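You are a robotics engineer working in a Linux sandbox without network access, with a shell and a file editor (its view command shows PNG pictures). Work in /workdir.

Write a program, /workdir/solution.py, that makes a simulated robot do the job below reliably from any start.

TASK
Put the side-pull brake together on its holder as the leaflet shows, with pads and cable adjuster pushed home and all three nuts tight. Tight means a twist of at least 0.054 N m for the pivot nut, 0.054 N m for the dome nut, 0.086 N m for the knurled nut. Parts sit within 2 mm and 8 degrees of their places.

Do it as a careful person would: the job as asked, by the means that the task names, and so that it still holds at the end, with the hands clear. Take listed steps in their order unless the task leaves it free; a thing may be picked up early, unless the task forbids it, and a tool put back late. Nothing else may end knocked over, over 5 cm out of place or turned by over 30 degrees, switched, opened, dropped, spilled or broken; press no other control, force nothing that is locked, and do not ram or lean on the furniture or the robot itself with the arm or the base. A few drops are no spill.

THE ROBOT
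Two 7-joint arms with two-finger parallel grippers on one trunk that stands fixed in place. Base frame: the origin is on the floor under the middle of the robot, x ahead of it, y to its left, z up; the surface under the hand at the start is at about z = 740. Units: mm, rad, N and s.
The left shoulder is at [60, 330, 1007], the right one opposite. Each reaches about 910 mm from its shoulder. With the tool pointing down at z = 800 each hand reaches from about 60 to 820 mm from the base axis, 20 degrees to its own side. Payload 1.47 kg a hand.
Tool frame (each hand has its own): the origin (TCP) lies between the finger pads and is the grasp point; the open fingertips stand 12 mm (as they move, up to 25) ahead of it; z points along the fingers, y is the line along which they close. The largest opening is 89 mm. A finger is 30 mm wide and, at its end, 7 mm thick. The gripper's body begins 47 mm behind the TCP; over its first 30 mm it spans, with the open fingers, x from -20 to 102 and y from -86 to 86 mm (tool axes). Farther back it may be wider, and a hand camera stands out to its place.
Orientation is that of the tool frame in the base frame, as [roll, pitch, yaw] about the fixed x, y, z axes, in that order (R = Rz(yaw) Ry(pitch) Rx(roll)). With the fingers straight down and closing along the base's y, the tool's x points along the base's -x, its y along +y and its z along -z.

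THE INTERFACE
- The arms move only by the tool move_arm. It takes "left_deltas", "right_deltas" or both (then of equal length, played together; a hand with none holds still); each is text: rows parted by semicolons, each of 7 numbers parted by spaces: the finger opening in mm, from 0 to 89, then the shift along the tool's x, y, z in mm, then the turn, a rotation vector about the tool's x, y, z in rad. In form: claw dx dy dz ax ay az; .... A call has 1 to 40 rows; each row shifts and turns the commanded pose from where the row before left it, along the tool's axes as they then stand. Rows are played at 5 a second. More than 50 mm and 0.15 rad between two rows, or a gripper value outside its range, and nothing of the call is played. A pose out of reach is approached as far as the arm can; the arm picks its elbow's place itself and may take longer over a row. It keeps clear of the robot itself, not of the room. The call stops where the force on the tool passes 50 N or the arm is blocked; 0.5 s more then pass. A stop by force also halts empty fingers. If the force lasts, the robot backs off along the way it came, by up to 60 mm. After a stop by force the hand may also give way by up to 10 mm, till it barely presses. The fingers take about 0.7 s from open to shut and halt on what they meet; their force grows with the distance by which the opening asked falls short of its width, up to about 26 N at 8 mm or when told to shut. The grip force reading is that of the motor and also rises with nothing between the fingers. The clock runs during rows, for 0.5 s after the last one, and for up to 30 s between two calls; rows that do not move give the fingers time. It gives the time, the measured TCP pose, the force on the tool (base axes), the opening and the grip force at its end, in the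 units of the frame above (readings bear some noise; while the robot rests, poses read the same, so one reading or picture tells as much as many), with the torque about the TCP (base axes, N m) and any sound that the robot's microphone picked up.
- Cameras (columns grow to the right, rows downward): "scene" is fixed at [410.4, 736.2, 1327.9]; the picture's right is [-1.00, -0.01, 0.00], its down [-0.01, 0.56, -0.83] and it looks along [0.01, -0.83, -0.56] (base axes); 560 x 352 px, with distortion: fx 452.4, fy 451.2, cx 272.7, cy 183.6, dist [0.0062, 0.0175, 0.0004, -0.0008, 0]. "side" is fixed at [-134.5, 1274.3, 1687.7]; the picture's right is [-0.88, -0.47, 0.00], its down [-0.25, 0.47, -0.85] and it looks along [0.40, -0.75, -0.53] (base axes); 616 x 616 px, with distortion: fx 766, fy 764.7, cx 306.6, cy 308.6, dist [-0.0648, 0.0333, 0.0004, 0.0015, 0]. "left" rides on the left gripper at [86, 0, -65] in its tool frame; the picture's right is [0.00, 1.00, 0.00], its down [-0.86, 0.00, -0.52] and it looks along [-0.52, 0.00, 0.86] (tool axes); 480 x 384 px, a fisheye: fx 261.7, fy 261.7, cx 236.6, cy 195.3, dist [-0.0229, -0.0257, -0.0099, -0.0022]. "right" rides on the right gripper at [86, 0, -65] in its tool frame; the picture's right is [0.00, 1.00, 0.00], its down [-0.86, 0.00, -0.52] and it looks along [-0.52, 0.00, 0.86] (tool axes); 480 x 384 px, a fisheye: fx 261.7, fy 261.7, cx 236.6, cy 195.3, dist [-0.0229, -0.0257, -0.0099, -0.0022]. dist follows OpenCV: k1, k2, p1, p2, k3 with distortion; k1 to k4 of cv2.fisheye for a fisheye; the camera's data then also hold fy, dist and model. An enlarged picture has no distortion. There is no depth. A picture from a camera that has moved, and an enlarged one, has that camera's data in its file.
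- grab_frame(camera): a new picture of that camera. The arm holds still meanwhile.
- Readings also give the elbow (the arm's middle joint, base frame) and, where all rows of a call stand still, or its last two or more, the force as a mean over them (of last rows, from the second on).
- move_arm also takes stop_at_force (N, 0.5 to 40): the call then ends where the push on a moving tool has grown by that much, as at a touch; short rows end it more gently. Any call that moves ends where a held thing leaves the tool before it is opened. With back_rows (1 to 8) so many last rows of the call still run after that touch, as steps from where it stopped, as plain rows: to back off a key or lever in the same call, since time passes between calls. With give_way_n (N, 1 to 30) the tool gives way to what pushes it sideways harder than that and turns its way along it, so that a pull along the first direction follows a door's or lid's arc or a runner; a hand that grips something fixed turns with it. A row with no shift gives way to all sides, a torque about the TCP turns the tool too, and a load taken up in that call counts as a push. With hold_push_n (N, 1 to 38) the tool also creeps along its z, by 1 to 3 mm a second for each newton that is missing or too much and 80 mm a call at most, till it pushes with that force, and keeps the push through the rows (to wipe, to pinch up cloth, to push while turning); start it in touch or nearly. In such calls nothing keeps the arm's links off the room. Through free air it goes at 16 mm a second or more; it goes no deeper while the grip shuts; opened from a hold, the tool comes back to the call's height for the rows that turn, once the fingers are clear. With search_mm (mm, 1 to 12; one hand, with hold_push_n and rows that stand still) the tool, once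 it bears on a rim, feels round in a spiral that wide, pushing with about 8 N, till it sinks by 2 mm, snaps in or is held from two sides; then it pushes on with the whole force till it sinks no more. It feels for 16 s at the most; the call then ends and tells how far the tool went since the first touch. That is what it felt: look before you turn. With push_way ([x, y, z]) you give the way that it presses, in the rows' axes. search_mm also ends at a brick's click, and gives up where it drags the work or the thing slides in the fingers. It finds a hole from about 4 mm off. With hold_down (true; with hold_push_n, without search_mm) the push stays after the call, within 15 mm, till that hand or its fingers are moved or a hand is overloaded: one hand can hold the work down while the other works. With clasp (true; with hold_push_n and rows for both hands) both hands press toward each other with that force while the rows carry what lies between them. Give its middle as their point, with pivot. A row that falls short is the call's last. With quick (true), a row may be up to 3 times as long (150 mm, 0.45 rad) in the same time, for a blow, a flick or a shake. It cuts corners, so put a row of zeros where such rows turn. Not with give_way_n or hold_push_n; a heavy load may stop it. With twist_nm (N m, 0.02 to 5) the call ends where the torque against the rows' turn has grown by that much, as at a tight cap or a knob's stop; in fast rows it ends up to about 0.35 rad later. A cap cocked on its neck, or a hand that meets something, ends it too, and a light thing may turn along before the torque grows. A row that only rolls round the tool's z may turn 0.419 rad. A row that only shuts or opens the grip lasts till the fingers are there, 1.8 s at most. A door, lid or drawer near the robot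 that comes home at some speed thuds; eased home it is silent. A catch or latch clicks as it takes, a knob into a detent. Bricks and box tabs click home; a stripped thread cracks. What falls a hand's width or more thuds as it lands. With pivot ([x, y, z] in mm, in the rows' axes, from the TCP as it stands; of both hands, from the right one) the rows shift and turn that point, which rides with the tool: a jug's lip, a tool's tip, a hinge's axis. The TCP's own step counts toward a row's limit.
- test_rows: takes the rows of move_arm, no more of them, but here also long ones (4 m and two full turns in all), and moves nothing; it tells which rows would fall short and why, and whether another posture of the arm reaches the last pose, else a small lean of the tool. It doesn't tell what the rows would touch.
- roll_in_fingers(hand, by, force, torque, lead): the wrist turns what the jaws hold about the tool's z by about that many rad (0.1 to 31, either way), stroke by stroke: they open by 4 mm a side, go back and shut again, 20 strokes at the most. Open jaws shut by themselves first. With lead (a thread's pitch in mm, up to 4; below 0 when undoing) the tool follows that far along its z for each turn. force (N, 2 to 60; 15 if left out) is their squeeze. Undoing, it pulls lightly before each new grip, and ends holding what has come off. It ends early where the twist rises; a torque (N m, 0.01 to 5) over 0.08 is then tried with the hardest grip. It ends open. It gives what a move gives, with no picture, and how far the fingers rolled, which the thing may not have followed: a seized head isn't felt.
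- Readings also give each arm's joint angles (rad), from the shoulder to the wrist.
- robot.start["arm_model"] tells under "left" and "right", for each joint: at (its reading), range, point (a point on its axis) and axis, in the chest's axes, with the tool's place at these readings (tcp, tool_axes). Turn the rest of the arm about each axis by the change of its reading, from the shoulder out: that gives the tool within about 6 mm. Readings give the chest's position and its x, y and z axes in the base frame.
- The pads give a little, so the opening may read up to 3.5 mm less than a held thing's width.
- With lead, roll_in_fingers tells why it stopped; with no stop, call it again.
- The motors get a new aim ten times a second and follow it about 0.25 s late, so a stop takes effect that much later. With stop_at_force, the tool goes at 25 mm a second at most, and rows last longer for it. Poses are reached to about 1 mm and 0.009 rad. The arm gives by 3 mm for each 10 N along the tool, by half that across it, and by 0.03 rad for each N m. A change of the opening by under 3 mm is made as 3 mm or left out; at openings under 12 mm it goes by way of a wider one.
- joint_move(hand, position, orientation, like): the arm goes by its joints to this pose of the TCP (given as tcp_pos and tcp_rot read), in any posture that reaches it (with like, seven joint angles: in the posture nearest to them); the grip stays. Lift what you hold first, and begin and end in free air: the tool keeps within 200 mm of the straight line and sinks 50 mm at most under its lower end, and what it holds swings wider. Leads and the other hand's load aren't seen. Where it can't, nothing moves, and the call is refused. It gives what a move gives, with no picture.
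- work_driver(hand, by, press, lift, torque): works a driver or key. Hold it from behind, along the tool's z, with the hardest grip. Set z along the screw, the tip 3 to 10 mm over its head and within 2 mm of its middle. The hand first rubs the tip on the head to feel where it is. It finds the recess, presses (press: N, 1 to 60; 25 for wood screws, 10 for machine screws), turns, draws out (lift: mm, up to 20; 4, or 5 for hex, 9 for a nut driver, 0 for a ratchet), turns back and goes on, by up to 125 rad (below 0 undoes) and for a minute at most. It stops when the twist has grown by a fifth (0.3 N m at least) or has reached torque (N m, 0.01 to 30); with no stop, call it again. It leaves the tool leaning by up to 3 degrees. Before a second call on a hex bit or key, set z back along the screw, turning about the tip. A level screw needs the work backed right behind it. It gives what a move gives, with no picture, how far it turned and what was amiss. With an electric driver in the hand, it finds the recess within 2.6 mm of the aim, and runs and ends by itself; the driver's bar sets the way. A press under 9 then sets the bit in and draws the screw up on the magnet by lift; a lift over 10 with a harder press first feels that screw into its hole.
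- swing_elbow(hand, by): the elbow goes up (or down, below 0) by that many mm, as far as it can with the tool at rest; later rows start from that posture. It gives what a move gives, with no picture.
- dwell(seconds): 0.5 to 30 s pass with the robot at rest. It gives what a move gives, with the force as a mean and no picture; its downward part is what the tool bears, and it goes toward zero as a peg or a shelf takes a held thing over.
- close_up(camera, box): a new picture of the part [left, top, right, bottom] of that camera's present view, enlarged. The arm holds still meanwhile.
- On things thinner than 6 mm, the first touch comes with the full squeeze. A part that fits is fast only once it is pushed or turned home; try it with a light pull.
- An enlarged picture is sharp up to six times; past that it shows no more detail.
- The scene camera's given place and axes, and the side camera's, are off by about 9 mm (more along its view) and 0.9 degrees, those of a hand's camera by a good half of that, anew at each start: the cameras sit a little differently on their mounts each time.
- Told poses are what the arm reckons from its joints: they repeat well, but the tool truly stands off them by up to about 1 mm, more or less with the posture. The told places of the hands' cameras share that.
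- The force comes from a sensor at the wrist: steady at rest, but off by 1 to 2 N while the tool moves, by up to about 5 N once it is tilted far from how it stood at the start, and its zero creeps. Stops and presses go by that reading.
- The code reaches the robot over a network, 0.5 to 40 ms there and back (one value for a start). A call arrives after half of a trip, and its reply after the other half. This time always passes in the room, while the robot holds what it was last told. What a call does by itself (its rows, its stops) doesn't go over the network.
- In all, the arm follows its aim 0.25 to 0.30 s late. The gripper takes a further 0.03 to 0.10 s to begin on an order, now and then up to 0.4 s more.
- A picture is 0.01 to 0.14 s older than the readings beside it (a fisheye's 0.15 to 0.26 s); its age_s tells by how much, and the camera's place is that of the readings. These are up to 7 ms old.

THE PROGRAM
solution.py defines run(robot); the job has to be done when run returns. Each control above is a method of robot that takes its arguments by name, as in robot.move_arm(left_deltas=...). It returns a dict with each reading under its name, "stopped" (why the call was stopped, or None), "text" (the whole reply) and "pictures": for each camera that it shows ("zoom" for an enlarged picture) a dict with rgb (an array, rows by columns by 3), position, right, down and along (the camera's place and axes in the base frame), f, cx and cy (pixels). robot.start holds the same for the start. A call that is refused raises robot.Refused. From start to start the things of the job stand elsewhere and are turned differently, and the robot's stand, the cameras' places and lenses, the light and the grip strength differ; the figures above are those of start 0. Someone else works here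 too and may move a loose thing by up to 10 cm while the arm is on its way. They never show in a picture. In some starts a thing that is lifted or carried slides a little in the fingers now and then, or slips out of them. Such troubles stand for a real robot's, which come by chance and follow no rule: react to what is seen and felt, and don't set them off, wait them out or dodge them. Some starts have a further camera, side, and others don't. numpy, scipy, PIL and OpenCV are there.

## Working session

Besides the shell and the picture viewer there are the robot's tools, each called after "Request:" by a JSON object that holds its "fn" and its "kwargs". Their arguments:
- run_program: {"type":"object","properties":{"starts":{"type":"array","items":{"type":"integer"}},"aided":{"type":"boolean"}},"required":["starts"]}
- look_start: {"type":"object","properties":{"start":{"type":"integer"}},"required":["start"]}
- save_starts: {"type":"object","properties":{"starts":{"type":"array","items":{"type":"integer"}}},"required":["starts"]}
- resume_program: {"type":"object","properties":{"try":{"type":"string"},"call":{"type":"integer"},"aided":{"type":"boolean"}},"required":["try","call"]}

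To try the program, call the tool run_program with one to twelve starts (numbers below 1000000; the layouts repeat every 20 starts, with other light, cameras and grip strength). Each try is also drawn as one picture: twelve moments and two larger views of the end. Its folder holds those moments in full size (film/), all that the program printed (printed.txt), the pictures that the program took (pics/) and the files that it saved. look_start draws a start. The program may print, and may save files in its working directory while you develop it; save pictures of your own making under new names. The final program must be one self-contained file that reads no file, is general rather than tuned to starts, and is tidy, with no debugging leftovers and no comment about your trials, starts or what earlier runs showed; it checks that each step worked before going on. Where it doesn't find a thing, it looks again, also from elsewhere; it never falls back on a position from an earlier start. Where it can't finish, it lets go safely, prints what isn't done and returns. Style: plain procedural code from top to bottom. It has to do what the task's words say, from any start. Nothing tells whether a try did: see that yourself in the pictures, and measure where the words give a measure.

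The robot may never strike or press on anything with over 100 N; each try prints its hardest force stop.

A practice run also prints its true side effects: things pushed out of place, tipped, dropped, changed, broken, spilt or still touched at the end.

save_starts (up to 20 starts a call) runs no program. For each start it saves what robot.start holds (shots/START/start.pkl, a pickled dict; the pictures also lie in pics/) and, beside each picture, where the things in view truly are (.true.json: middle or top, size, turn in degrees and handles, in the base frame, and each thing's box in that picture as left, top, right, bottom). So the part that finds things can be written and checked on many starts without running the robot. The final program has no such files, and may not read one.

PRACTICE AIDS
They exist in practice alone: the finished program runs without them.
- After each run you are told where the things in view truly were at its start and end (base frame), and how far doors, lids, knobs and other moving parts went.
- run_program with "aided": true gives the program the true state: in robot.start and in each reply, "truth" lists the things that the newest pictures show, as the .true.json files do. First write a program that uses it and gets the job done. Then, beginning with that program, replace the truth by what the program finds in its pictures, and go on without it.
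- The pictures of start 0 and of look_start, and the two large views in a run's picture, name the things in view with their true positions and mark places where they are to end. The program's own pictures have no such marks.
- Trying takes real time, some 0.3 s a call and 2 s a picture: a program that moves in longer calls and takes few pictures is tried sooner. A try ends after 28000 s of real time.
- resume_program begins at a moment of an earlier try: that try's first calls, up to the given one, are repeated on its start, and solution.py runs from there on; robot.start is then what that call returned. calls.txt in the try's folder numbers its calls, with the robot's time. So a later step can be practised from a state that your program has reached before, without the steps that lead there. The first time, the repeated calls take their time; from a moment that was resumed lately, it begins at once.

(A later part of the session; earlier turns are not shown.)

Request:
{"fn": "run_program", "kwargs": {"starts": [404,405,406,407,408,409,410,411,412,413,414,415]}}

```text
start 404: the program ran to its end; ended at 1187 s after 752 calls; force stops 0; side effects: none; picture: runs/047_start404/film.png
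truly, at the start (base frame, mm): pivot spacer middle [603.0, 212.0, 753.0], turned -151.0 degrees; return spring middle [585.0, 120.0, 760.0], turned -90.0 degrees; brass washer middle [520.0, 195.0, 758.0], turned -90.0 degrees; red brake arm middle [574.0, -192.0, 766.0], turned -90.0 degrees; nylon washer middle [520.0, 150.0, 758.0], turned -90.0 degrees; silver brake arm middle [338.0, -176.0, 751.0], turned 131.0 degrees; brass washer middle [520.0, 105.0, 758.0], turned -90.0 degrees; brake pad middle [332.0, -79.0, 761.0], turned 34.0 degrees; brake pad middle [412.0, 103.0, 770.0], turned 12.0 degrees; cable adjuster middle [392.0, 195.0, 755.0], turned -90.0 degrees; cable washer middle [460.0, 105.0, 758.0], turned -90.0 degrees; pivot nut middle [460.0, 195.0, 759.0], turned -90.0 degrees; dome nut middle [460.0, 150.0, 762.0], turned -90.0 degrees; knurled nut middle [608.0, 52.0, 753.0], turned -71.0 degrees; brake holder middle [521.0, -14.0, 779.0], turned -90.0 degrees; brake board middle [495.0, -20.0, 758.0], turned -90.0 degrees
truly, at the end (base frame, mm): pivot spacer middle [536.0, -19.0, 771.0], turned 119.0 degrees; return spring middle [525.0, -19.0, 778.0], turned -90.0 degrees; brass washer middle [536.0, -19.0, 798.0], turned -17.0 degrees; red brake arm middle [510.0, -6.0, 784.0], turned -92.0 degrees; nylon washer middle [535.0, -20.0, 790.0], turned -153.0 degrees; silver brake arm middle [524.0, 7.0, 784.0], turned -91.0 degrees; brass washer middle [535.0, -19.0, 782.0], turned -149.0 degrees; brake pad middle [483.0, -35.0, 790.0], turned -91.0 degrees; brake pad middle [483.0, -2.0, 790.0], turned 87.0 degrees; cable adjuster middle [571.0, 36.0, 793.0], turned -92.0 degrees; cable washer middle [533.0, 36.0, 790.0], turned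 157.0 degrees; pivot nut middle [535.0, -19.0, 802.0], turned -90.0 degrees; dome nut middle [535.0, -19.0, 810.0], turned -90.0 degrees; knurled nut middle [533.0, 37.0, 795.0], turned 154.0 degrees
The pivot spacer is fitted.
The return spring is fitted.
The first brass washer is fitted.
The red arm is fitted.
The nylon washer is fitted.
The silver arm is fitted.
The second brass washer is fitted.
The pivot nut is fitted.
The dome nut is fitted.
The red arm's pad is fitted.
The silver arm's pad is fitted.
The cable adjuster is fitted.
The cable washer is fitted.
The knurled nut is fitted.

start 405: the program ran to its end; ended at 1163 s after 729 calls; force stops 0; side effects: none; picture: runs/047_start405/film.png
truly, at the start (base frame, mm): pivot spacer middle [571.0, 230.0, 749.0], turned 5.0 degrees; return spring middle [585.0, 120.0, 760.0], turned -90.0 degrees; brass washer middle [520.0, 195.0, 758.0], turned -90.0 degrees; red brake arm middle [605.0, -271.0, 756.0], turned 91.0 degrees; nylon washer middle [520.0, 150.0, 758.0], turned -90.0 degrees; silver brake arm middle [438.0, -247.0, 752.0], turned -158.0 degrees; brass washer middle [520.0, 105.0, 758.0], turned -90.0 degrees; brake pad middle [475.0, 244.0, 761.0], turned 12.0 degrees; brake pad middle [428.0, -96.0, 770.0], turned -176.0 degrees; cable adjuster middle [392.0, 195.0, 755.0], turned -90.0 degrees; cable washer middle [460.0, 105.0, 758.0], turned -90.0 degrees; pivot nut middle [460.0, 195.0, 759.0], turned -90.0 degrees; dome nut middle [460.0, 150.0, 762.0], turned -90.0 degrees; knurled nut middle [420.0, -40.0, 753.0], turned -125.0 degrees; brake holder middle [521.0, -14.0, 779.0], turned -90.0 degrees; brake board middle [495.0, -20.0, 758.0], turned -90.0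 degrees
truly, at the end (base frame, mm): pivot spacer middle [535.0, -20.0, 771.0], turned 10.0 degrees; return spring middle [525.0, -20.0, 778.0], turned -89.0 degrees; brass washer middle [535.0, -20.0, 798.0], turned -180.0 degrees; red brake arm middle [510.0, -7.0, 784.0], turned -92.0 degrees; nylon washer middle [535.0, -20.0, 790.0], turned -15.0 degrees; silver brake arm middle [523.0, 6.0, 784.0], turned -90.0 degrees; brass washer middle [535.0, -20.0, 782.0], turned -151.0 degrees; brake pad middle [483.0, -36.0, 790.0], turned -92.0 degrees; brake pad middle [483.0, -4.0, 790.0], turned 89.0 degrees; cable adjuster middle [569.0, 36.0, 793.0], turned -91.0 degrees; cable washer middle [533.0, 35.0, 790.0], turned -113.0 degrees; pivot nut middle [535.0, -20.0, 802.0], turned -90.0 degrees; dome nut middle [535.0, -20.0, 810.0], turned 30.0 degrees; knurled nut middle [533.0, 36.0, 795.0], turned -117.0 degrees
The pivot spacer is fitted.
The return spring is fitted.
The first brass washer is fitted.
The red arm is fitted.
The nylon washer is fitted.
The silver arm is fitted.
The second brass washer is fitted.
The pivot nut is fitted.
The dome nut is fitted.
The red arm's pad is fitted.
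The silver arm's pad is fitted.
The cable adjuster is fitted.
The cable washer is fitted.
The knurled nut is fitted.

start 406: the program ran to its end; ended at 1335 s after 841 calls; force stops 0; side effects: none; picture: runs/047_start406/film.png
truly, at the start (base frame, mm): pivot spacer middle [596.0, 148.0, 744.0], turned 128.0 degrees; return spring middle [535.0, 120.0, 760.0], turned -90.0 degrees; brass washer middle [470.0, 195.0, 758.0], turned -90.0 degrees; red brake arm middle [542.0, -150.0, 759.0], turned -22.0 degrees; nylon washer middle [470.0, 150.0, 758.0], turned -90.0 degrees; silver brake arm middle [369.0, -204.0, 756.0], turned 128.0 degrees; brass washer middle [470.0, 105.0, 758.0], turned -90.0 degrees; brake pad middle [281.0, 30.0, 761.0], turned 39.0 degrees; brake pad middle [380.0, 37.0, 770.0], turned 77.0 degrees; cable adjuster middle [342.0, 195.0, 755.0], turned -90.0 degrees; cable washer middle [410.0, 105.0, 758.0], turned -90.0 degrees; pivot nut middle [410.0, 195.0, 759.0], turned -90.0 degrees; dome nut middle [410.0, 150.0, 762.0], turned -90.0 degrees; knurled nut middle [361.0, -51.0, 753.0], turned -143.0 degrees; brake holder middle [471.0, -14.0, 779.0], turned -90.0 degrees; brake board middle [445.0, -20.0, 758.0], turned -90.0 degrees
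truly, at the end (base frame, mm): pivot spacer middle [485.0, -21.0, 771.0], turned -147.0 degrees; return spring middle [475.0, -21.0, 778.0], turned -91.0 degrees; brass washer middle [485.0, -21.0, 798.0], turned -14.0 degrees; red brake arm middle [460.0, -7.0, 784.0], turned -92.0 degrees; nylon washer middle [485.0, -21.0, 790.0], turned -162.0 degrees; silver brake arm middle [473.0, 6.0, 784.0], turned -91.0 degrees; brass washer middle [485.0, -21.0, 782.0], turned -151.0 degrees; brake pad middle [432.0, -36.0, 790.0], turned -91.0 degrees; brake pad middle [433.0, -3.0, 790.0], turned 88.0 degrees; cable adjuster middle [519.0, 35.0, 793.0], turned -90.0 degrees; cable washer middle [482.0, 35.0, 790.0], turned 157.0 degrees; pivot nut middle [485.0, -20.0, 802.0], turned -90.0 degrees; dome nut middle [485.0, -20.0, 810.0], turned -90.0 degrees; knurled nut middle [482.0, 36.0, 795.0], turned 177.0 degrees
The pivot spacer is fitted.
The return spring is fitted.
The first brass washer is fitted.
The red arm is fitted.
The nylon washer is fitted.
The silver arm is fitted.
The second brass washer is fitted.
Trouble: the pivot nut is not in the fingers.
The pivot nut is fitted.
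The dome nut is fitted.
Trouble: stopped in row 13 (left hand): the held thing left the tool; the commanded pose is now the measured one.
Trouble: the red arm's pad is not where it was.
The red arm's pad is fitted.
The silver arm's pad is fitted.
The cable adjuster is fitted.
The cable washer is fitted.
The knurled nut is fitted.
The cable adjuster is fitted.

start 407: the program ran to its end; ended at 1313 s after 807 calls; force stops 0; side effects: none; picture: runs/047_start407/film.png
truly, at the start (base frame, mm): pivot spacer middle [693.0, 125.0, 749.0], turned 92.0 degrees; return spring middle [635.0, 120.0, 760.0], turned -90.0 degrees; brass washer middle [570.0, 195.0, 758.0], turned -90.0 degrees; red brake arm middle [611.0, -267.0, 754.0], turned 0.0 degrees; nylon washer middle [570.0, 150.0, 758.0], turned -90.0 degrees; silver brake arm middle [420.0, -193.0, 751.0], turned 116.0 degrees; brass washer middle [570.0, 105.0, 758.0], turned -90.0 degrees; brake pad middle [375.0, 145.0, 745.0], turned -110.0 degrees; brake pad middle [468.0, 51.0, 770.0], turned 144.0 degrees; cable adjuster middle [442.0, 195.0, 755.0], turned -90.0 degrees; cable washer middle [510.0, 105.0, 758.0], turned -90.0 degrees; pivot nut middle [510.0, 195.0, 759.0], turned -90.0 degrees; dome nut middle [510.0, 150.0, 762.0], turned -90.0 degrees; knurled nut middle [471.0, -47.0, 753.0], turned 17.0 degrees; brake holder middle [571.0, -14.0, 779.0], turned -90.0 degrees; brake board middle [545.0, -20.0, 758.0], turned -90.0 degrees
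truly, at the end (base frame, mm): pivot spacer middle [584.0, -21.0, 771.0], turned -58.0 degrees; return spring middle [574.0, -21.0, 778.0], turned -90.0 degrees; brass washer middle [585.0, -21.0, 798.0], turned -15.0 degrees; red brake arm middle [559.0, -8.0, 784.0], turned -92.0 degrees; nylon washer middle [585.0, -21.0, 790.0], turned -162.0 degrees; silver brake arm middle [573.0, 6.0, 784.0], turned -90.0 degrees; brass washer middle [584.0, -21.0, 782.0], turned -15.0 degrees; brake pad middle [532.0, -37.0, 790.0], turned -91.0 degrees; brake pad middle [533.0, -4.0, 790.0], turned 89.0 degrees; cable adjuster middle [619.0, 35.0, 793.0], turned -91.0 degrees; cable washer middle [582.0, 35.0, 790.0], turned -20.0 degrees; pivot nut middle [584.0, -21.0, 802.0], turned -91.0 degrees; dome nut middle [584.0, -21.0, 810.0], turned 14.0 degrees; knurled nut middle [582.0, 35.0, 795.0], turned 17.0 degrees
The pivot spacer is fitted.
The return spring is fitted.
The first brass washer is fitted.
The red arm is fitted.
The nylon washer is fitted.
The silver arm is fitted.
The second brass washer is fitted.
The pivot nut is fitted.
The dome nut is fitted.
The red arm's pad is fitted.
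The silver arm's pad is fitted.
The cable adjuster is fitted.
The cable washer is fitted.
The knurled nut is fitted.
The cable adjuster is fitted.

start 408: the program ran to its end; ended at 1182 s after 742 calls; force stops 0; side effects: none; picture: runs/047_start408/film.png
truly, at the start (base frame, mm): pivot spacer middle [521.0, 74.0, 753.0], turned -169.0 degrees; return spring middle [485.0, 20.0, 760.0], turned -90.0 degrees; brass washer middle [420.0, 95.0, 758.0], turned -90.0 degrees; red brake arm middle [506.0, -237.0, 758.0], turned 176.0 degrees; nylon washer middle [420.0, 50.0, 758.0], turned -90.0 degrees; silver brake arm middle [313.0, -279.0, 756.0], turned -123.0 degrees; brass washer middle [420.0, 5.0, 758.0], turned -90.0 degrees; brake pad middle [233.0, -71.0, 761.0], turned 71.0 degrees; brake pad middle [515.0, -56.0, 770.0], turned 39.0 degrees; cable adjuster middle [292.0, 95.0, 755.0], turned -90.0 degrees; cable washer middle [360.0, 5.0, 758.0], turned -90.0 degrees; pivot nut middle [360.0, 95.0, 759.0], turned -90.0 degrees; dome nut middle [360.0, 50.0, 762.0], turned -90.0 degrees; knurled nut middle [315.0, -172.0, 753.0], turned -99.0 degrees; brake holder middle [421.0, -114.0, 779.0], turned -90.0 degrees; brake board middle [395.0, -120.0, 758.0], turned -90.0 degrees
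truly, at the end (base frame, mm): pivot spacer middle [435.0, -119.0, 771.0], turned -95.0 degrees; return spring middle [425.0, -119.0, 778.0], turned -90.0 degrees; brass washer middle [436.0, -119.0, 798.0], turned -13.0 degrees; red brake arm middle [410.0, -106.0, 784.0], turned -92.0 degrees; nylon washer middle [435.0, -120.0, 790.0], turned -17.0 degrees; silver brake arm middle [424.0, -93.0, 784.0], turned -90.0 degrees; brass washer middle [435.0, -119.0, 782.0], turned -15.0 degrees; brake pad middle [383.0, -135.0, 790.0], turned -91.0 degrees; brake pad middle [383.0, -102.0, 790.0], turned 90.0 degrees; cable adjuster middle [470.0, -63.0, 793.0], turned -91.0 degrees; cable washer middle [433.0, -64.0, 790.0], turned -112.0 degrees; pivot nut middle [436.0, -119.0, 802.0], turned 30.0 degrees; dome nut middle [436.0, -119.0, 810.0], turned 30.0 degrees; knurled nut middle [433.0, -63.0, 795.0], turned -144.0 degrees; brake board middle [395.0, -120.0, 758.0], turned -90.0 degrees; brake holder middle [422.0, -113.0, 779.0], turned -90.0 degrees
The pivot spacer is fitted.
The return spring is fitted.
The first brass washer is fitted.
The red arm is fitted.
The nylon washer is fitted.
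The silver arm is fitted.
The second brass washer is fitted.
The pivot nut is fitted.
The dome nut is fitted.
The red arm's pad is fitted.
The silver arm's pad is fitted.
The cable adjuster is fitted.
The cable washer is fitted.
The knurled nut is fitted.

start 409: the program ran to its end; ended at 1184 s after 727 calls; force stops 0; side effects: none; picture: runs/047_start409/film.png
truly, at the start (base frame, mm): pivot spacer middle [616.0, 164.0, 753.0], turned -143.0 degrees; return spring middle [585.0, 70.0, 760.0], turned -90.0 degrees; brass washer middle [520.0, 145.0, 758.0], turned -90.0 degrees; red brake arm middle [574.0, -242.0, 766.0], turned -90.0 degrees; nylon washer middle [520.0, 100.0, 758.0], turned -90.0 degrees; silver brake arm middle [428.0, -256.0, 756.0], turned 111.0 degrees; brass washer middle [520.0, 55.0, 758.0], turned -90.0 degrees; brake pad middle [381.0, -111.0, 770.0], turned 162.0 degrees; brake pad middle [426.0, -8.0, 770.0], turned 144.0 degrees; cable adjuster middle [392.0, 145.0, 755.0], turned -90.0 degrees; cable washer middle [460.0, 55.0, 758.0], turned -90.0 degrees; pivot nut middle [460.0, 145.0, 759.0], turned -90.0 degrees; dome nut middle [460.0, 100.0, 762.0], turned -90.0 degrees; knurled nut middle [400.0, -140.0, 753.0], turned -90.0 degrees; brake holder middle [521.0, -64.0, 779.0], turned -90.0 degrees; brake board middle [495.0, -70.0, 758.0], turned -90.0 degrees
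truly, at the end (base frame, mm): pivot spacer middle [535.0, -69.0, 771.0], turned -69.0 degrees; return spring middle [525.0, -69.0, 778.0], turned -90.0 degrees; brass washer middle [536.0, -69.0, 798.0], turned -180.0 degrees; red brake arm middle [510.0, -56.0, 784.0], turned -92.0 degrees; nylon washer middle [535.0, -70.0, 790.0], turned -149.0 degrees; silver brake arm middle [524.0, -43.0, 784.0], turned -90.0 degrees; brass washer middle [535.0, -69.0, 782.0], turned -14.0 degrees; brake pad middle [483.0, -85.0, 790.0], turned -92.0 degrees; brake pad middle [483.0, -52.0, 790.0], turned 89.0 degrees; cable adjuster middle [570.0, -13.0, 793.0], turned -89.0 degrees; cable washer middle [533.0, -14.0, 790.0], turned -111.0 degrees; pivot nut middle [535.0, -69.0, 802.0], turned -90.0 degrees; dome nut middle [535.0, -69.0, 810.0], turned -90.0 degrees; knurled nut middle [533.0, -13.0, 795.0], turned -134.0 degrees
The pivot spacer is fitted.
The return spring is fitted.
The first brass washer is fitted.
The red arm is fitted.
The nylon washer is fitted.
The silver arm is fitted.
The second brass washer is fitted.
The pivot nut is fitted.
The dome nut is fitted.
The red arm's pad is fitted.
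The silver arm's pad is fitted.
The cable adjuster is fitted.
The cable washer is fitted.
The knurled nut is fitted.

start 410: the program ran to its end; ended at 1130 s after 728 calls; force stops 0; side effects: none; picture: runs/047_start410/film.png
truly, at the start (base frame, mm): pivot spacer middle [550.0, 269.0, 744.0], turned 166.0 degrees; return spring middle [485.0, 170.0, 760.0], turned -90.0 degrees; brass washer middle [420.0, 245.0, 758.0], turned -90.0 degrees; red brake arm middle [481.0, -145.0, 759.0], turned -172.0 degrees; nylon washer middle [420.0, 200.0, 758.0], turned -90.0 degrees; silver brake arm middle [280.0, -192.0, 751.0], turned -58.0 degrees; brass washer middle [420.0, 155.0, 758.0], turned -90.0 degrees; brake pad middle [446.0, -52.0, 770.0], turned 81.0 degrees; brake pad middle [503.0, -12.0, 770.0], turned 176.0 degrees; cable adjuster middle [292.0, 245.0, 755.0], turned -90.0 degrees; cable washer middle [360.0, 155.0, 758.0], turned -90.0 degrees; pivot nut middle [360.0, 245.0, 759.0], turned -90.0 degrees; dome nut middle [360.0, 200.0, 762.0], turned -90.0 degrees; knurled nut middle [521.0, 62.0, 753.0], turned 4.0 degrees; brake holder middle [421.0, 36.0, 779.0], turned -90.0 degrees; brake leaflet middle [664.0, 29.0, 873.0], turned -88.0 degrees
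truly, at the end (base frame, mm): pivot spacer middle [436.0, 29.0, 771.0], turned -120.0 degrees; return spring middle [425.0, 29.0, 778.0], turned -90.0 degrees; brass washer middle [436.0, 29.0, 798.0], turned -147.0 degrees; red brake arm middle [411.0, 42.0, 784.0], turned -92.0 degrees; nylon washer middle [436.0, 29.0, 790.0], turned -15.0 degrees; silver brake arm middle [424.0, 56.0, 784.0], turned -90.0 degrees; brass washer middle [436.0, 29.0, 782.0], turned -150.0 degrees; brake pad middle [384.0, 46.0, 790.0], turned 89.0 degrees; brake pad middle [383.0, 13.0, 790.0], turned -92.0 degrees; cable adjuster middle [471.0, 85.0, 793.0], turned -91.0 degrees; cable washer middle [434.0, 85.0, 790.0], turned -115.0 degrees; pivot nut middle [436.0, 29.0, 802.0], turned 29.0 degrees; dome nut middle [436.0, 29.0, 810.0], turned 29.0 degrees; knurled nut middle [433.0, 85.0, 795.0], turned 123.0 degrees
Trouble: the pivot spacer is not where it was.
The pivot spacer is fitted.
The return spring is fitted.
The first brass washer is fitted.
The red arm is fitted.
The nylon washer is fitted.
The silver arm is fitted.
The second brass washer is fitted.
Trouble: stopped in row 2 (left hand): the held thing left the tool; the commanded pose is now the measured one.
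The pivot nut is fitted.
The dome nut is fitted.
The red arm's pad is fitted.
The silver arm's pad is fitted.
The cable adjuster is fitted.
The cable washer is fitted.
The knurled nut is fitted.

start 411: the program ran to its end; ended at 1404 s after 823 calls; force stops 0; side effects: none; picture: runs/047_start411/film.png
truly, at the start (base frame, mm): pivot spacer middle [518.0, 236.0, 749.0], turned 2.0 degrees; return spring middle [535.0, 120.0, 760.0], turned -90.0 degrees; brass washer middle [470.0, 195.0, 758.0], turned -90.0 degrees; red brake arm middle [542.0, -170.0, 760.0], turned -58.0 degrees; nylon washer middle [470.0, 150.0, 758.0], turned -90.0 degrees; silver brake arm middle [366.0, -259.0, 751.0], turned -7.0 degrees; brass washer middle [470.0, 105.0, 758.0], turned -90.0 degrees; brake pad middle [283.0, 160.0, 745.0], turned -73.0 degrees; brake pad middle [361.0, 117.0, 770.0], turned 68.0 degrees; cable adjuster middle [342.0, 195.0, 755.0], turned -90.0 degrees; cable washer middle [410.0, 105.0, 758.0], turned -90.0 degrees; pivot nut middle [410.0, 195.0, 759.0], turned -90.0 degrees; dome nut middle [410.0, 150.0, 762.0], turned -90.0 degrees; knurled nut middle [369.0, -35.0, 753.0], turned 162.0 degrees; brake holder middle [471.0, -14.0, 779.0], turned -90.0 degrees; brake board middle [445.0, -20.0, 758.0], turned -90.0 degrees
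truly, at the end (base frame, mm): pivot spacer middle [485.0, -21.0, 771.0], turned -116.0 degrees; return spring middle [475.0, -21.0, 778.0], turned -92.0 degrees; brass washer middle [486.0, -21.0, 798.0], turned -147.0 degrees; red brake arm middle [460.0, -8.0, 784.0], turned -92.0 degrees; nylon washer middle [486.0, -21.0, 790.0], turned -168.0 degrees; silver brake arm middle [474.0, 6.0, 784.0], turned -90.0 degrees; brass washer middle [486.0, -21.0, 782.0], turned -149.0 degrees; brake pad middle [433.0, -37.0, 790.0], turned -90.0 degrees; brake pad middle [434.0, -4.0, 790.0], turned 89.0 degrees; cable adjuster middle [521.0, 34.0, 793.0], turned -91.0 degrees; cable washer middle [483.0, 34.0, 790.0], turned 157.0 degrees; pivot nut middle [486.0, -21.0, 802.0], turned -90.0 degrees; dome nut middle [486.0, -21.0, 810.0], turned -90.0 degrees; knurled nut middle [483.0, 35.0, 795.0], turned -149.0 degrees
The pivot spacer is fitted.
The return spring is fitted.
The first brass washer is fitted.
The red arm is fitted.
The nylon washer is fitted.
The silver arm is fitted.
The second brass washer is fitted.
The pivot nut is fitted.
The dome nut is fitted.
The red arm's pad is fitted.
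The silver arm's pad is fitted.
The cable adjuster is fitted.
The cable washer is fitted.
The knurled nut is fitted.

start 412: the program ran to its end; ended at 1271 s after 762 calls; force stops 0; side effects: none; picture: runs/047_start412/film.png
truly, at the start (base frame, mm): pivot spacer middle [643.0, 3.0, 749.0], turned -90.0 degrees; return spring middle [585.0, 120.0, 760.0], turned -90.0 degrees; brass washer middle [520.0, 195.0, 758.0], turned -90.0 degrees; red brake arm middle [574.0, -192.0, 766.0], turned -90.0 degrees; nylon washer middle [520.0, 150.0, 758.0], turned -90.0 degrees; silver brake arm middle [402.0, -258.0, 750.0], turned 45.0 degrees; brass washer middle [520.0, 105.0, 758.0], turned -90.0 degrees; brake pad middle [399.0, 242.0, 761.0], turned -147.0 degrees; brake pad middle [603.0, -17.0, 770.0], turned 86.0 degrees; cable adjuster middle [392.0, 195.0, 755.0], turned -90.0 degrees; cable washer middle [460.0, 105.0, 758.0], turned -90.0 degrees; dome nut middle [460.0, 150.0, 762.0], turned -90.0 degrees; knurled nut middle [426.0, -53.0, 753.0], turned 94.0 degrees; brake holder middle [521.0, -14.0, 779.0], turned -90.0 degrees; brake board middle [495.0, -20.0, 758.0], turned -90.0 degrees
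truly, at the end (base frame, mm): pivot spacer middle [535.0, -19.0, 771.0], turned -34.0 degrees; return spring middle [525.0, -19.0, 778.0], turned -91.0 degrees; brass washer middle [535.0, -19.0, 798.0], turned -15.0 degrees; red brake arm middle [510.0, -6.0, 784.0], turned -92.0 degrees; nylon washer middle [535.0, -19.0, 790.0], turned -150.0 degrees; silver brake arm middle [523.0, 8.0, 784.0], turned -90.0 degrees; brass washer middle [535.0, -19.0, 782.0], turned 179.0 degrees; brake pad middle [483.0, -2.0, 790.0], turned 89.0 degrees; brake pad middle [482.0, -35.0, 790.0], turned -91.0 degrees; cable adjuster middle [569.0, 37.0, 793.0], turned -91.0 degrees; cable washer middle [532.0, 37.0, 790.0], turned -112.0 degrees; pivot nut middle [535.0, -19.0, 802.0], turned 30.0 degrees; dome nut middle [535.0, -19.0, 810.0], turned -90.0 degrees; knurled nut middle [532.0, 37.0, 795.0], turned -133.0 degrees
The pivot spacer is fitted.
The return spring is fitted.
The first brass washer is fitted.
The red arm is fitted.
The nylon washer is fitted.
The silver arm is fitted.
The second brass washer is fitted.
The pivot nut is fitted.
The dome nut is fitted.
The red arm's pad is fitted.
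The silver arm's pad is fitted.
The cable adjuster is fitted.
The cable washer is fitted.
Trouble: stopped in row 4 (right hand): the held thing left the tool; the commanded pose is now the measured one.
The knurled nut is fitted.

start 413: the program ran to its end; ended at 1296 s after 804 calls; force stops 0; side effects: none; picture: runs/047_start413/film.png
truly, at the start (base frame, mm): pivot spacer middle [673.0, 272.0, 744.0], turned -110.0 degrees; return spring middle [535.0, 170.0, 760.0], turned -90.0 degrees; brass washer middle [470.0, 245.0, 758.0], turned -90.0 degrees; red brake arm middle [529.0, -208.0, 759.0], turned 30.0 degrees; nylon washer middle [470.0, 200.0, 758.0], turned -90.0 degrees; silver brake arm middle [449.0, -99.0, 756.0], turned -92.0 degrees; brass washer middle [470.0, 155.0, 758.0], turned -90.0 degrees; brake pad middle [280.0, 208.0, 761.0], turned -143.0 degrees; brake pad middle [434.0, 126.0, 770.0], turned 124.0 degrees; cable adjuster middle [342.0, 245.0, 755.0], turned -90.0 degrees; cable washer middle [410.0, 155.0, 758.0], turned -90.0 degrees; pivot nut middle [410.0, 245.0, 759.0], turned -90.0 degrees; dome nut middle [410.0, 200.0, 762.0], turned -90.0 degrees; knurled nut middle [560.0, 65.0, 753.0], turned -108.0 degrees; brake holder middle [471.0, 36.0, 779.0], turned -90.0 degrees; brake board middle [445.0, 30.0, 758.0], turned -90.0 degrees
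truly, at the end (base frame, mm): pivot spacer middle [485.0, 28.0, 771.0], turned 38.0 degrees; return spring middle [475.0, 28.0, 778.0], turned -89.0 degrees; brass washer middle [485.0, 28.0, 798.0], turned -148.0 degrees; red brake arm middle [460.0, 41.0, 784.0], turned -92.0 degrees; nylon washer middle [485.0, 28.0, 790.0], turned -18.0 degrees; silver brake arm middle [473.0, 55.0, 784.0], turned -91.0 degrees; brass washer middle [485.0, 28.0, 782.0], turned -13.0 degrees; brake pad middle [433.0, 45.0, 790.0], turned 88.0 degrees; brake pad middle [433.0, 13.0, 790.0], turned -91.0 degrees; cable adjuster middle [520.0, 84.0, 793.0], turned -91.0 degrees; cable washer middle [483.0, 84.0, 790.0], turned 170.0 degrees; pivot nut middle [485.0, 28.0, 802.0], turned -91.0 degrees; dome nut middle [485.0, 28.0, 810.0], turned 28.0 degrees; knurled nut middle [483.0, 84.0, 795.0], turned -135.0 degrees
The pivot spacer is fitted.
The return spring is fitted.
The first brass washer is fitted.
The red arm is fitted.
The nylon washer is fitted.
The silver arm is fitted.
The second brass washer is fitted.
Trouble: the pivot nut is not on its seat.
The pivot nut is fitted.
The dome nut is fitted.
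The red arm's pad is fitted.
The silver arm's pad is fitted.
Trouble: the cable adjuster is not where it was.
The cable adjuster is fitted.
The cable washer is fitted.
The knurled nut is fitted.

start 414: the program ran to its end; ended at 1247 s after 761 calls; force stops 0; side effects: none; picture: runs/047_start414/film.png
truly, at the start (base frame, mm): pivot spacer middle [559.0, 244.0, 744.0], turned 121.0 degrees; return spring middle [535.0, 120.0, 760.0], turned -90.0 degrees; brass washer middle [470.0, 195.0, 758.0], turned -90.0 degrees; red brake arm middle [546.0, -181.0, 759.0], turned 114.0 degrees; nylon washer middle [470.0, 150.0, 758.0], turned -90.0 degrees; silver brake arm middle [418.0, -177.0, 756.0], turned 144.0 degrees; brass washer middle [470.0, 105.0, 758.0], turned -90.0 degrees; brake pad middle [501.0, 212.0, 770.0], turned 39.0 degrees; brake pad middle [374.0, -1.0, 770.0], turned -161.0 degrees; cable adjuster middle [342.0, 195.0, 755.0], turned -90.0 degrees; cable washer middle [410.0, 105.0, 758.0], turned -90.0 degrees; pivot nut middle [410.0, 195.0, 759.0], turned -90.0 degrees; dome nut middle [410.0, 150.0, 762.0], turned -90.0 degrees; knurled nut middle [560.0, -61.0, 753.0], turned 51.0 degrees; brake holder middle [471.0, -14.0, 779.0], turned -90.0 degrees; brake board middle [445.0, -20.0, 758.0], turned -90.0 degrees
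truly, at the end (base frame, mm): pivot spacer middle [485.0, -21.0, 771.0], turned 134.0 degrees; return spring middle [475.0, -21.0, 778.0], turned -91.0 degrees; brass washer middle [485.0, -21.0, 798.0], turned 179.0 degrees; red brake arm middle [460.0, -8.0, 784.0], turned -92.0 degrees; nylon washer middle [485.0, -21.0, 790.0], turned -16.0 degrees; silver brake arm middle [474.0, 6.0, 784.0], turned -91.0 degrees; brass washer middle [485.0, -21.0, 782.0], turned 179.0 degrees; brake pad middle [434.0, -3.0, 790.0], turned 89.0 degrees; brake pad middle [433.0, -37.0, 790.0], turned -91.0 degrees; cable adjuster middle [520.0, 34.0, 793.0], turned -90.0 degrees; cable washer middle [483.0, 35.0, 790.0], turned 157.0 degrees; pivot nut middle [485.0, -21.0, 802.0], turned -90.0 degrees; dome nut middle [485.0, -21.0, 810.0], turned 30.0 degrees; knurled nut middle [483.0, 35.0, 795.0], turned 99.0 degrees
The pivot spacer is fitted.
The return spring is fitted.
The first brass washer is fitted.
The red arm is fitted.
The nylon washer is fitted.
The silver arm is fitted.
The second brass washer is fitted.
The pivot nut is fitted.
The dome nut is fitted.
The red arm's pad is fitted.
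The silver arm's pad is fitted.
The cable adjuster is fitted.
The cable washer is fitted.
The knurled nut is fitted.
The cable adjuster is fitted.

start 415: the program ran to its end; ended at 1191 s after 749 calls; force stops 0; side effects: none; picture: runs/047_start415/film.png
truly, at the start (base frame, mm): pivot spacer middle [592.0, 173.0, 749.0], turned 87.0 degrees; return spring middle [535.0, 170.0, 760.0], turned -90.0 degrees; brass washer middle [470.0, 245.0, 758.0], turned -90.0 degrees; red brake arm middle [532.0, -195.0, 760.0], turned 3.0 degrees; nylon washer middle [470.0, 200.0, 758.0], turned -90.0 degrees; silver brake arm middle [273.0, -85.0, 747.0], turned 165.0 degrees; brass washer middle [470.0, 155.0, 758.0], turned -90.0 degrees; brake pad middle [287.0, 30.0, 761.0], turned 80.0 degrees; brake pad middle [393.0, 125.0, 770.0], turned 5.0 degrees; cable adjuster middle [342.0, 245.0, 755.0], turned -90.0 degrees; cable washer middle [410.0, 155.0, 758.0], turned -90.0 degrees; pivot nut middle [410.0, 245.0, 759.0], turned -90.0 degrees; dome nut middle [410.0, 200.0, 762.0], turned -90.0 degrees; knurled nut middle [369.0, 12.0, 753.0], turned -23.0 degrees; brake holder middle [471.0, 36.0, 779.0], turned -90.0 degrees; brake board middle [445.0, 30.0, 758.0], turned -90.0 degrees
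truly, at the end (base frame, mm): pivot spacer middle [485.0, 30.0, 771.0], turned -136.0 degrees; return spring middle [475.0, 30.0, 778.0], turned -91.0 degrees; brass washer middle [485.0, 30.0, 798.0], turned -16.0 degrees; red brake arm middle [460.0, 43.0, 784.0], turned -91.0 degrees; nylon washer middle [485.0, 30.0, 790.0], turned -151.0 degrees; silver brake arm middle [474.0, 57.0, 784.0], turned -91.0 degrees; brass washer middle [485.0, 30.0, 782.0], turned 179.0 degrees; brake pad middle [433.0, 14.0, 790.0], turned -92.0 degrees; brake pad middle [434.0, 47.0, 790.0], turned 89.0 degrees; cable adjuster middle [520.0, 85.0, 793.0], turned -92.0 degrees; cable washer middle [483.0, 86.0, 790.0], turned 153.0 degrees; pivot nut middle [485.0, 30.0, 802.0], turned -90.0 degrees; dome nut middle [485.0, 30.0, 810.0], turned -90.0 degrees; knurled nut middle [483.0, 86.0, 795.0], turned 83.0 degrees
The pivot spacer is fitted.
The return spring is fitted.
The first brass washer is fitted.
The red arm is fitted.
The nylon washer is fitted.
The silver arm is fitted.
The second brass washer is fitted.
The pivot nut is fitted.
The dome nut is fitted.
The red arm's pad is fitted.
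The silver arm's pad is fitted.
The cable adjuster is fitted.
The cable washer is fitted.
The knurled nut is fitted.
```

```bash
cd /workdir && cp solution.py solution_v047.py && ls runs/047_start404 runs/047_start404/film
```

```text
runs/047_start404:
calls.txt
film
film.png
pics
printed.txt
solution.py

runs/047_start404/film:
00_0s.png
01_36s.png
02_77s.png
03_126s.png
04_186s.png
05_267s.png
06_425s.png
07_591s.png
08_769s.png
09_902s.png
10_1057s.png
11_1187s.png
```

View /workdir/runs/047_start406/film.png

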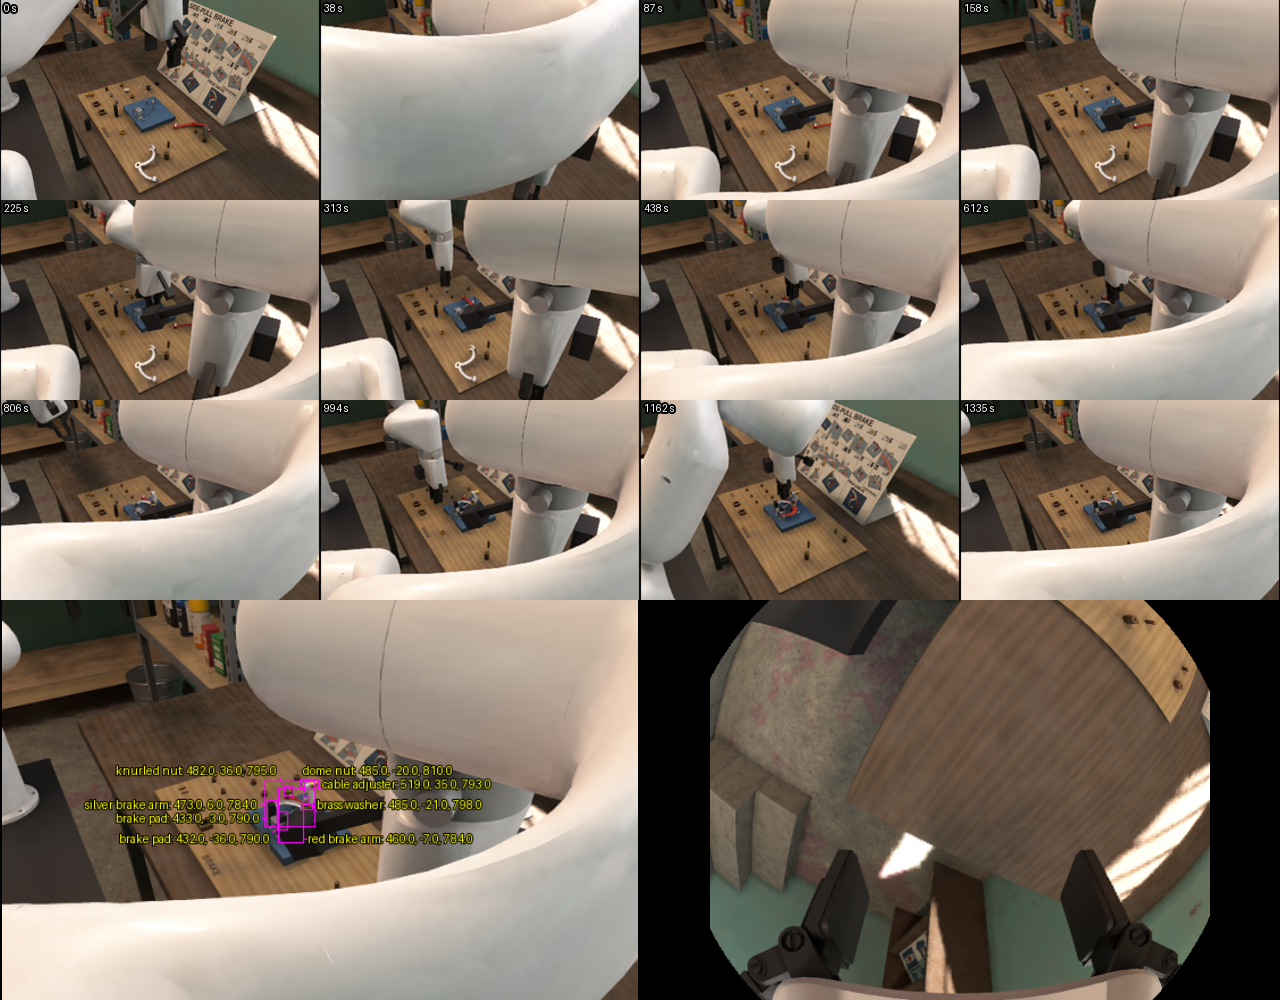

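```bash
cd /workdir && tail -30 runs/047_start406/calls.txt | cut -c1-220; ls runs/047_start406/pics | tail -5; python3 - <<'E'
import glob,cv2,numpy as np
ims=[]
for s in range(404,416):
    f=sorted(glob.glob(f'runs/047_start{s}/pics/*zoom*.png'))
    im=cv2.imread(f[-1]); im=cv2.resize(im,(400,400),interpolation=cv2.INTER_AREA); cv2.putText(im,str(s),(5,25),0,0.8,(0,255,255),2); ims.append(im)
cv2.imwrite('pics/a.png',np.vstack([np.hstack(ims[i:i+4]) for i in (0,4,8)]))
E
```

```text
812 1294.2 s move_arm
813 1294.2 s close_up
814 1295.4 s move_arm
815 1296.9 s move_arm
816 1297.8 s move_arm
817 1299.3 s move_arm
818 1300.3 s move_arm
819 1301.4 s move_arm
820 1302.3 s move_arm
821 1303.2 s move_arm
822 1304.4 s move_arm
823 1305.9 s move_arm
824 1307.2 s move_arm
825 1307.3 s test_rows
826 1308.4 s move_arm
827 1312.4 s move_arm
828 1312.4 s close_up
829 1314.7 s move_arm
830 1317.5 s move_arm
831 1318.4 s move_arm
832 1324.1 s move_arm
833 1325.0 s move_arm
834 1326.2 s move_arm
835 1327.7 s move_arm
836 1327.7 s close_up
837 1327.8 s test_rows
838 1329.2 s move_arm
839 1330.7 s move_arm
840 1330.7 s close_up
841 1335.4 s move_arm
886_zoom.png
894_zoom.json
894_zoom.png
898_zoom.json
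898_zoom.png
```

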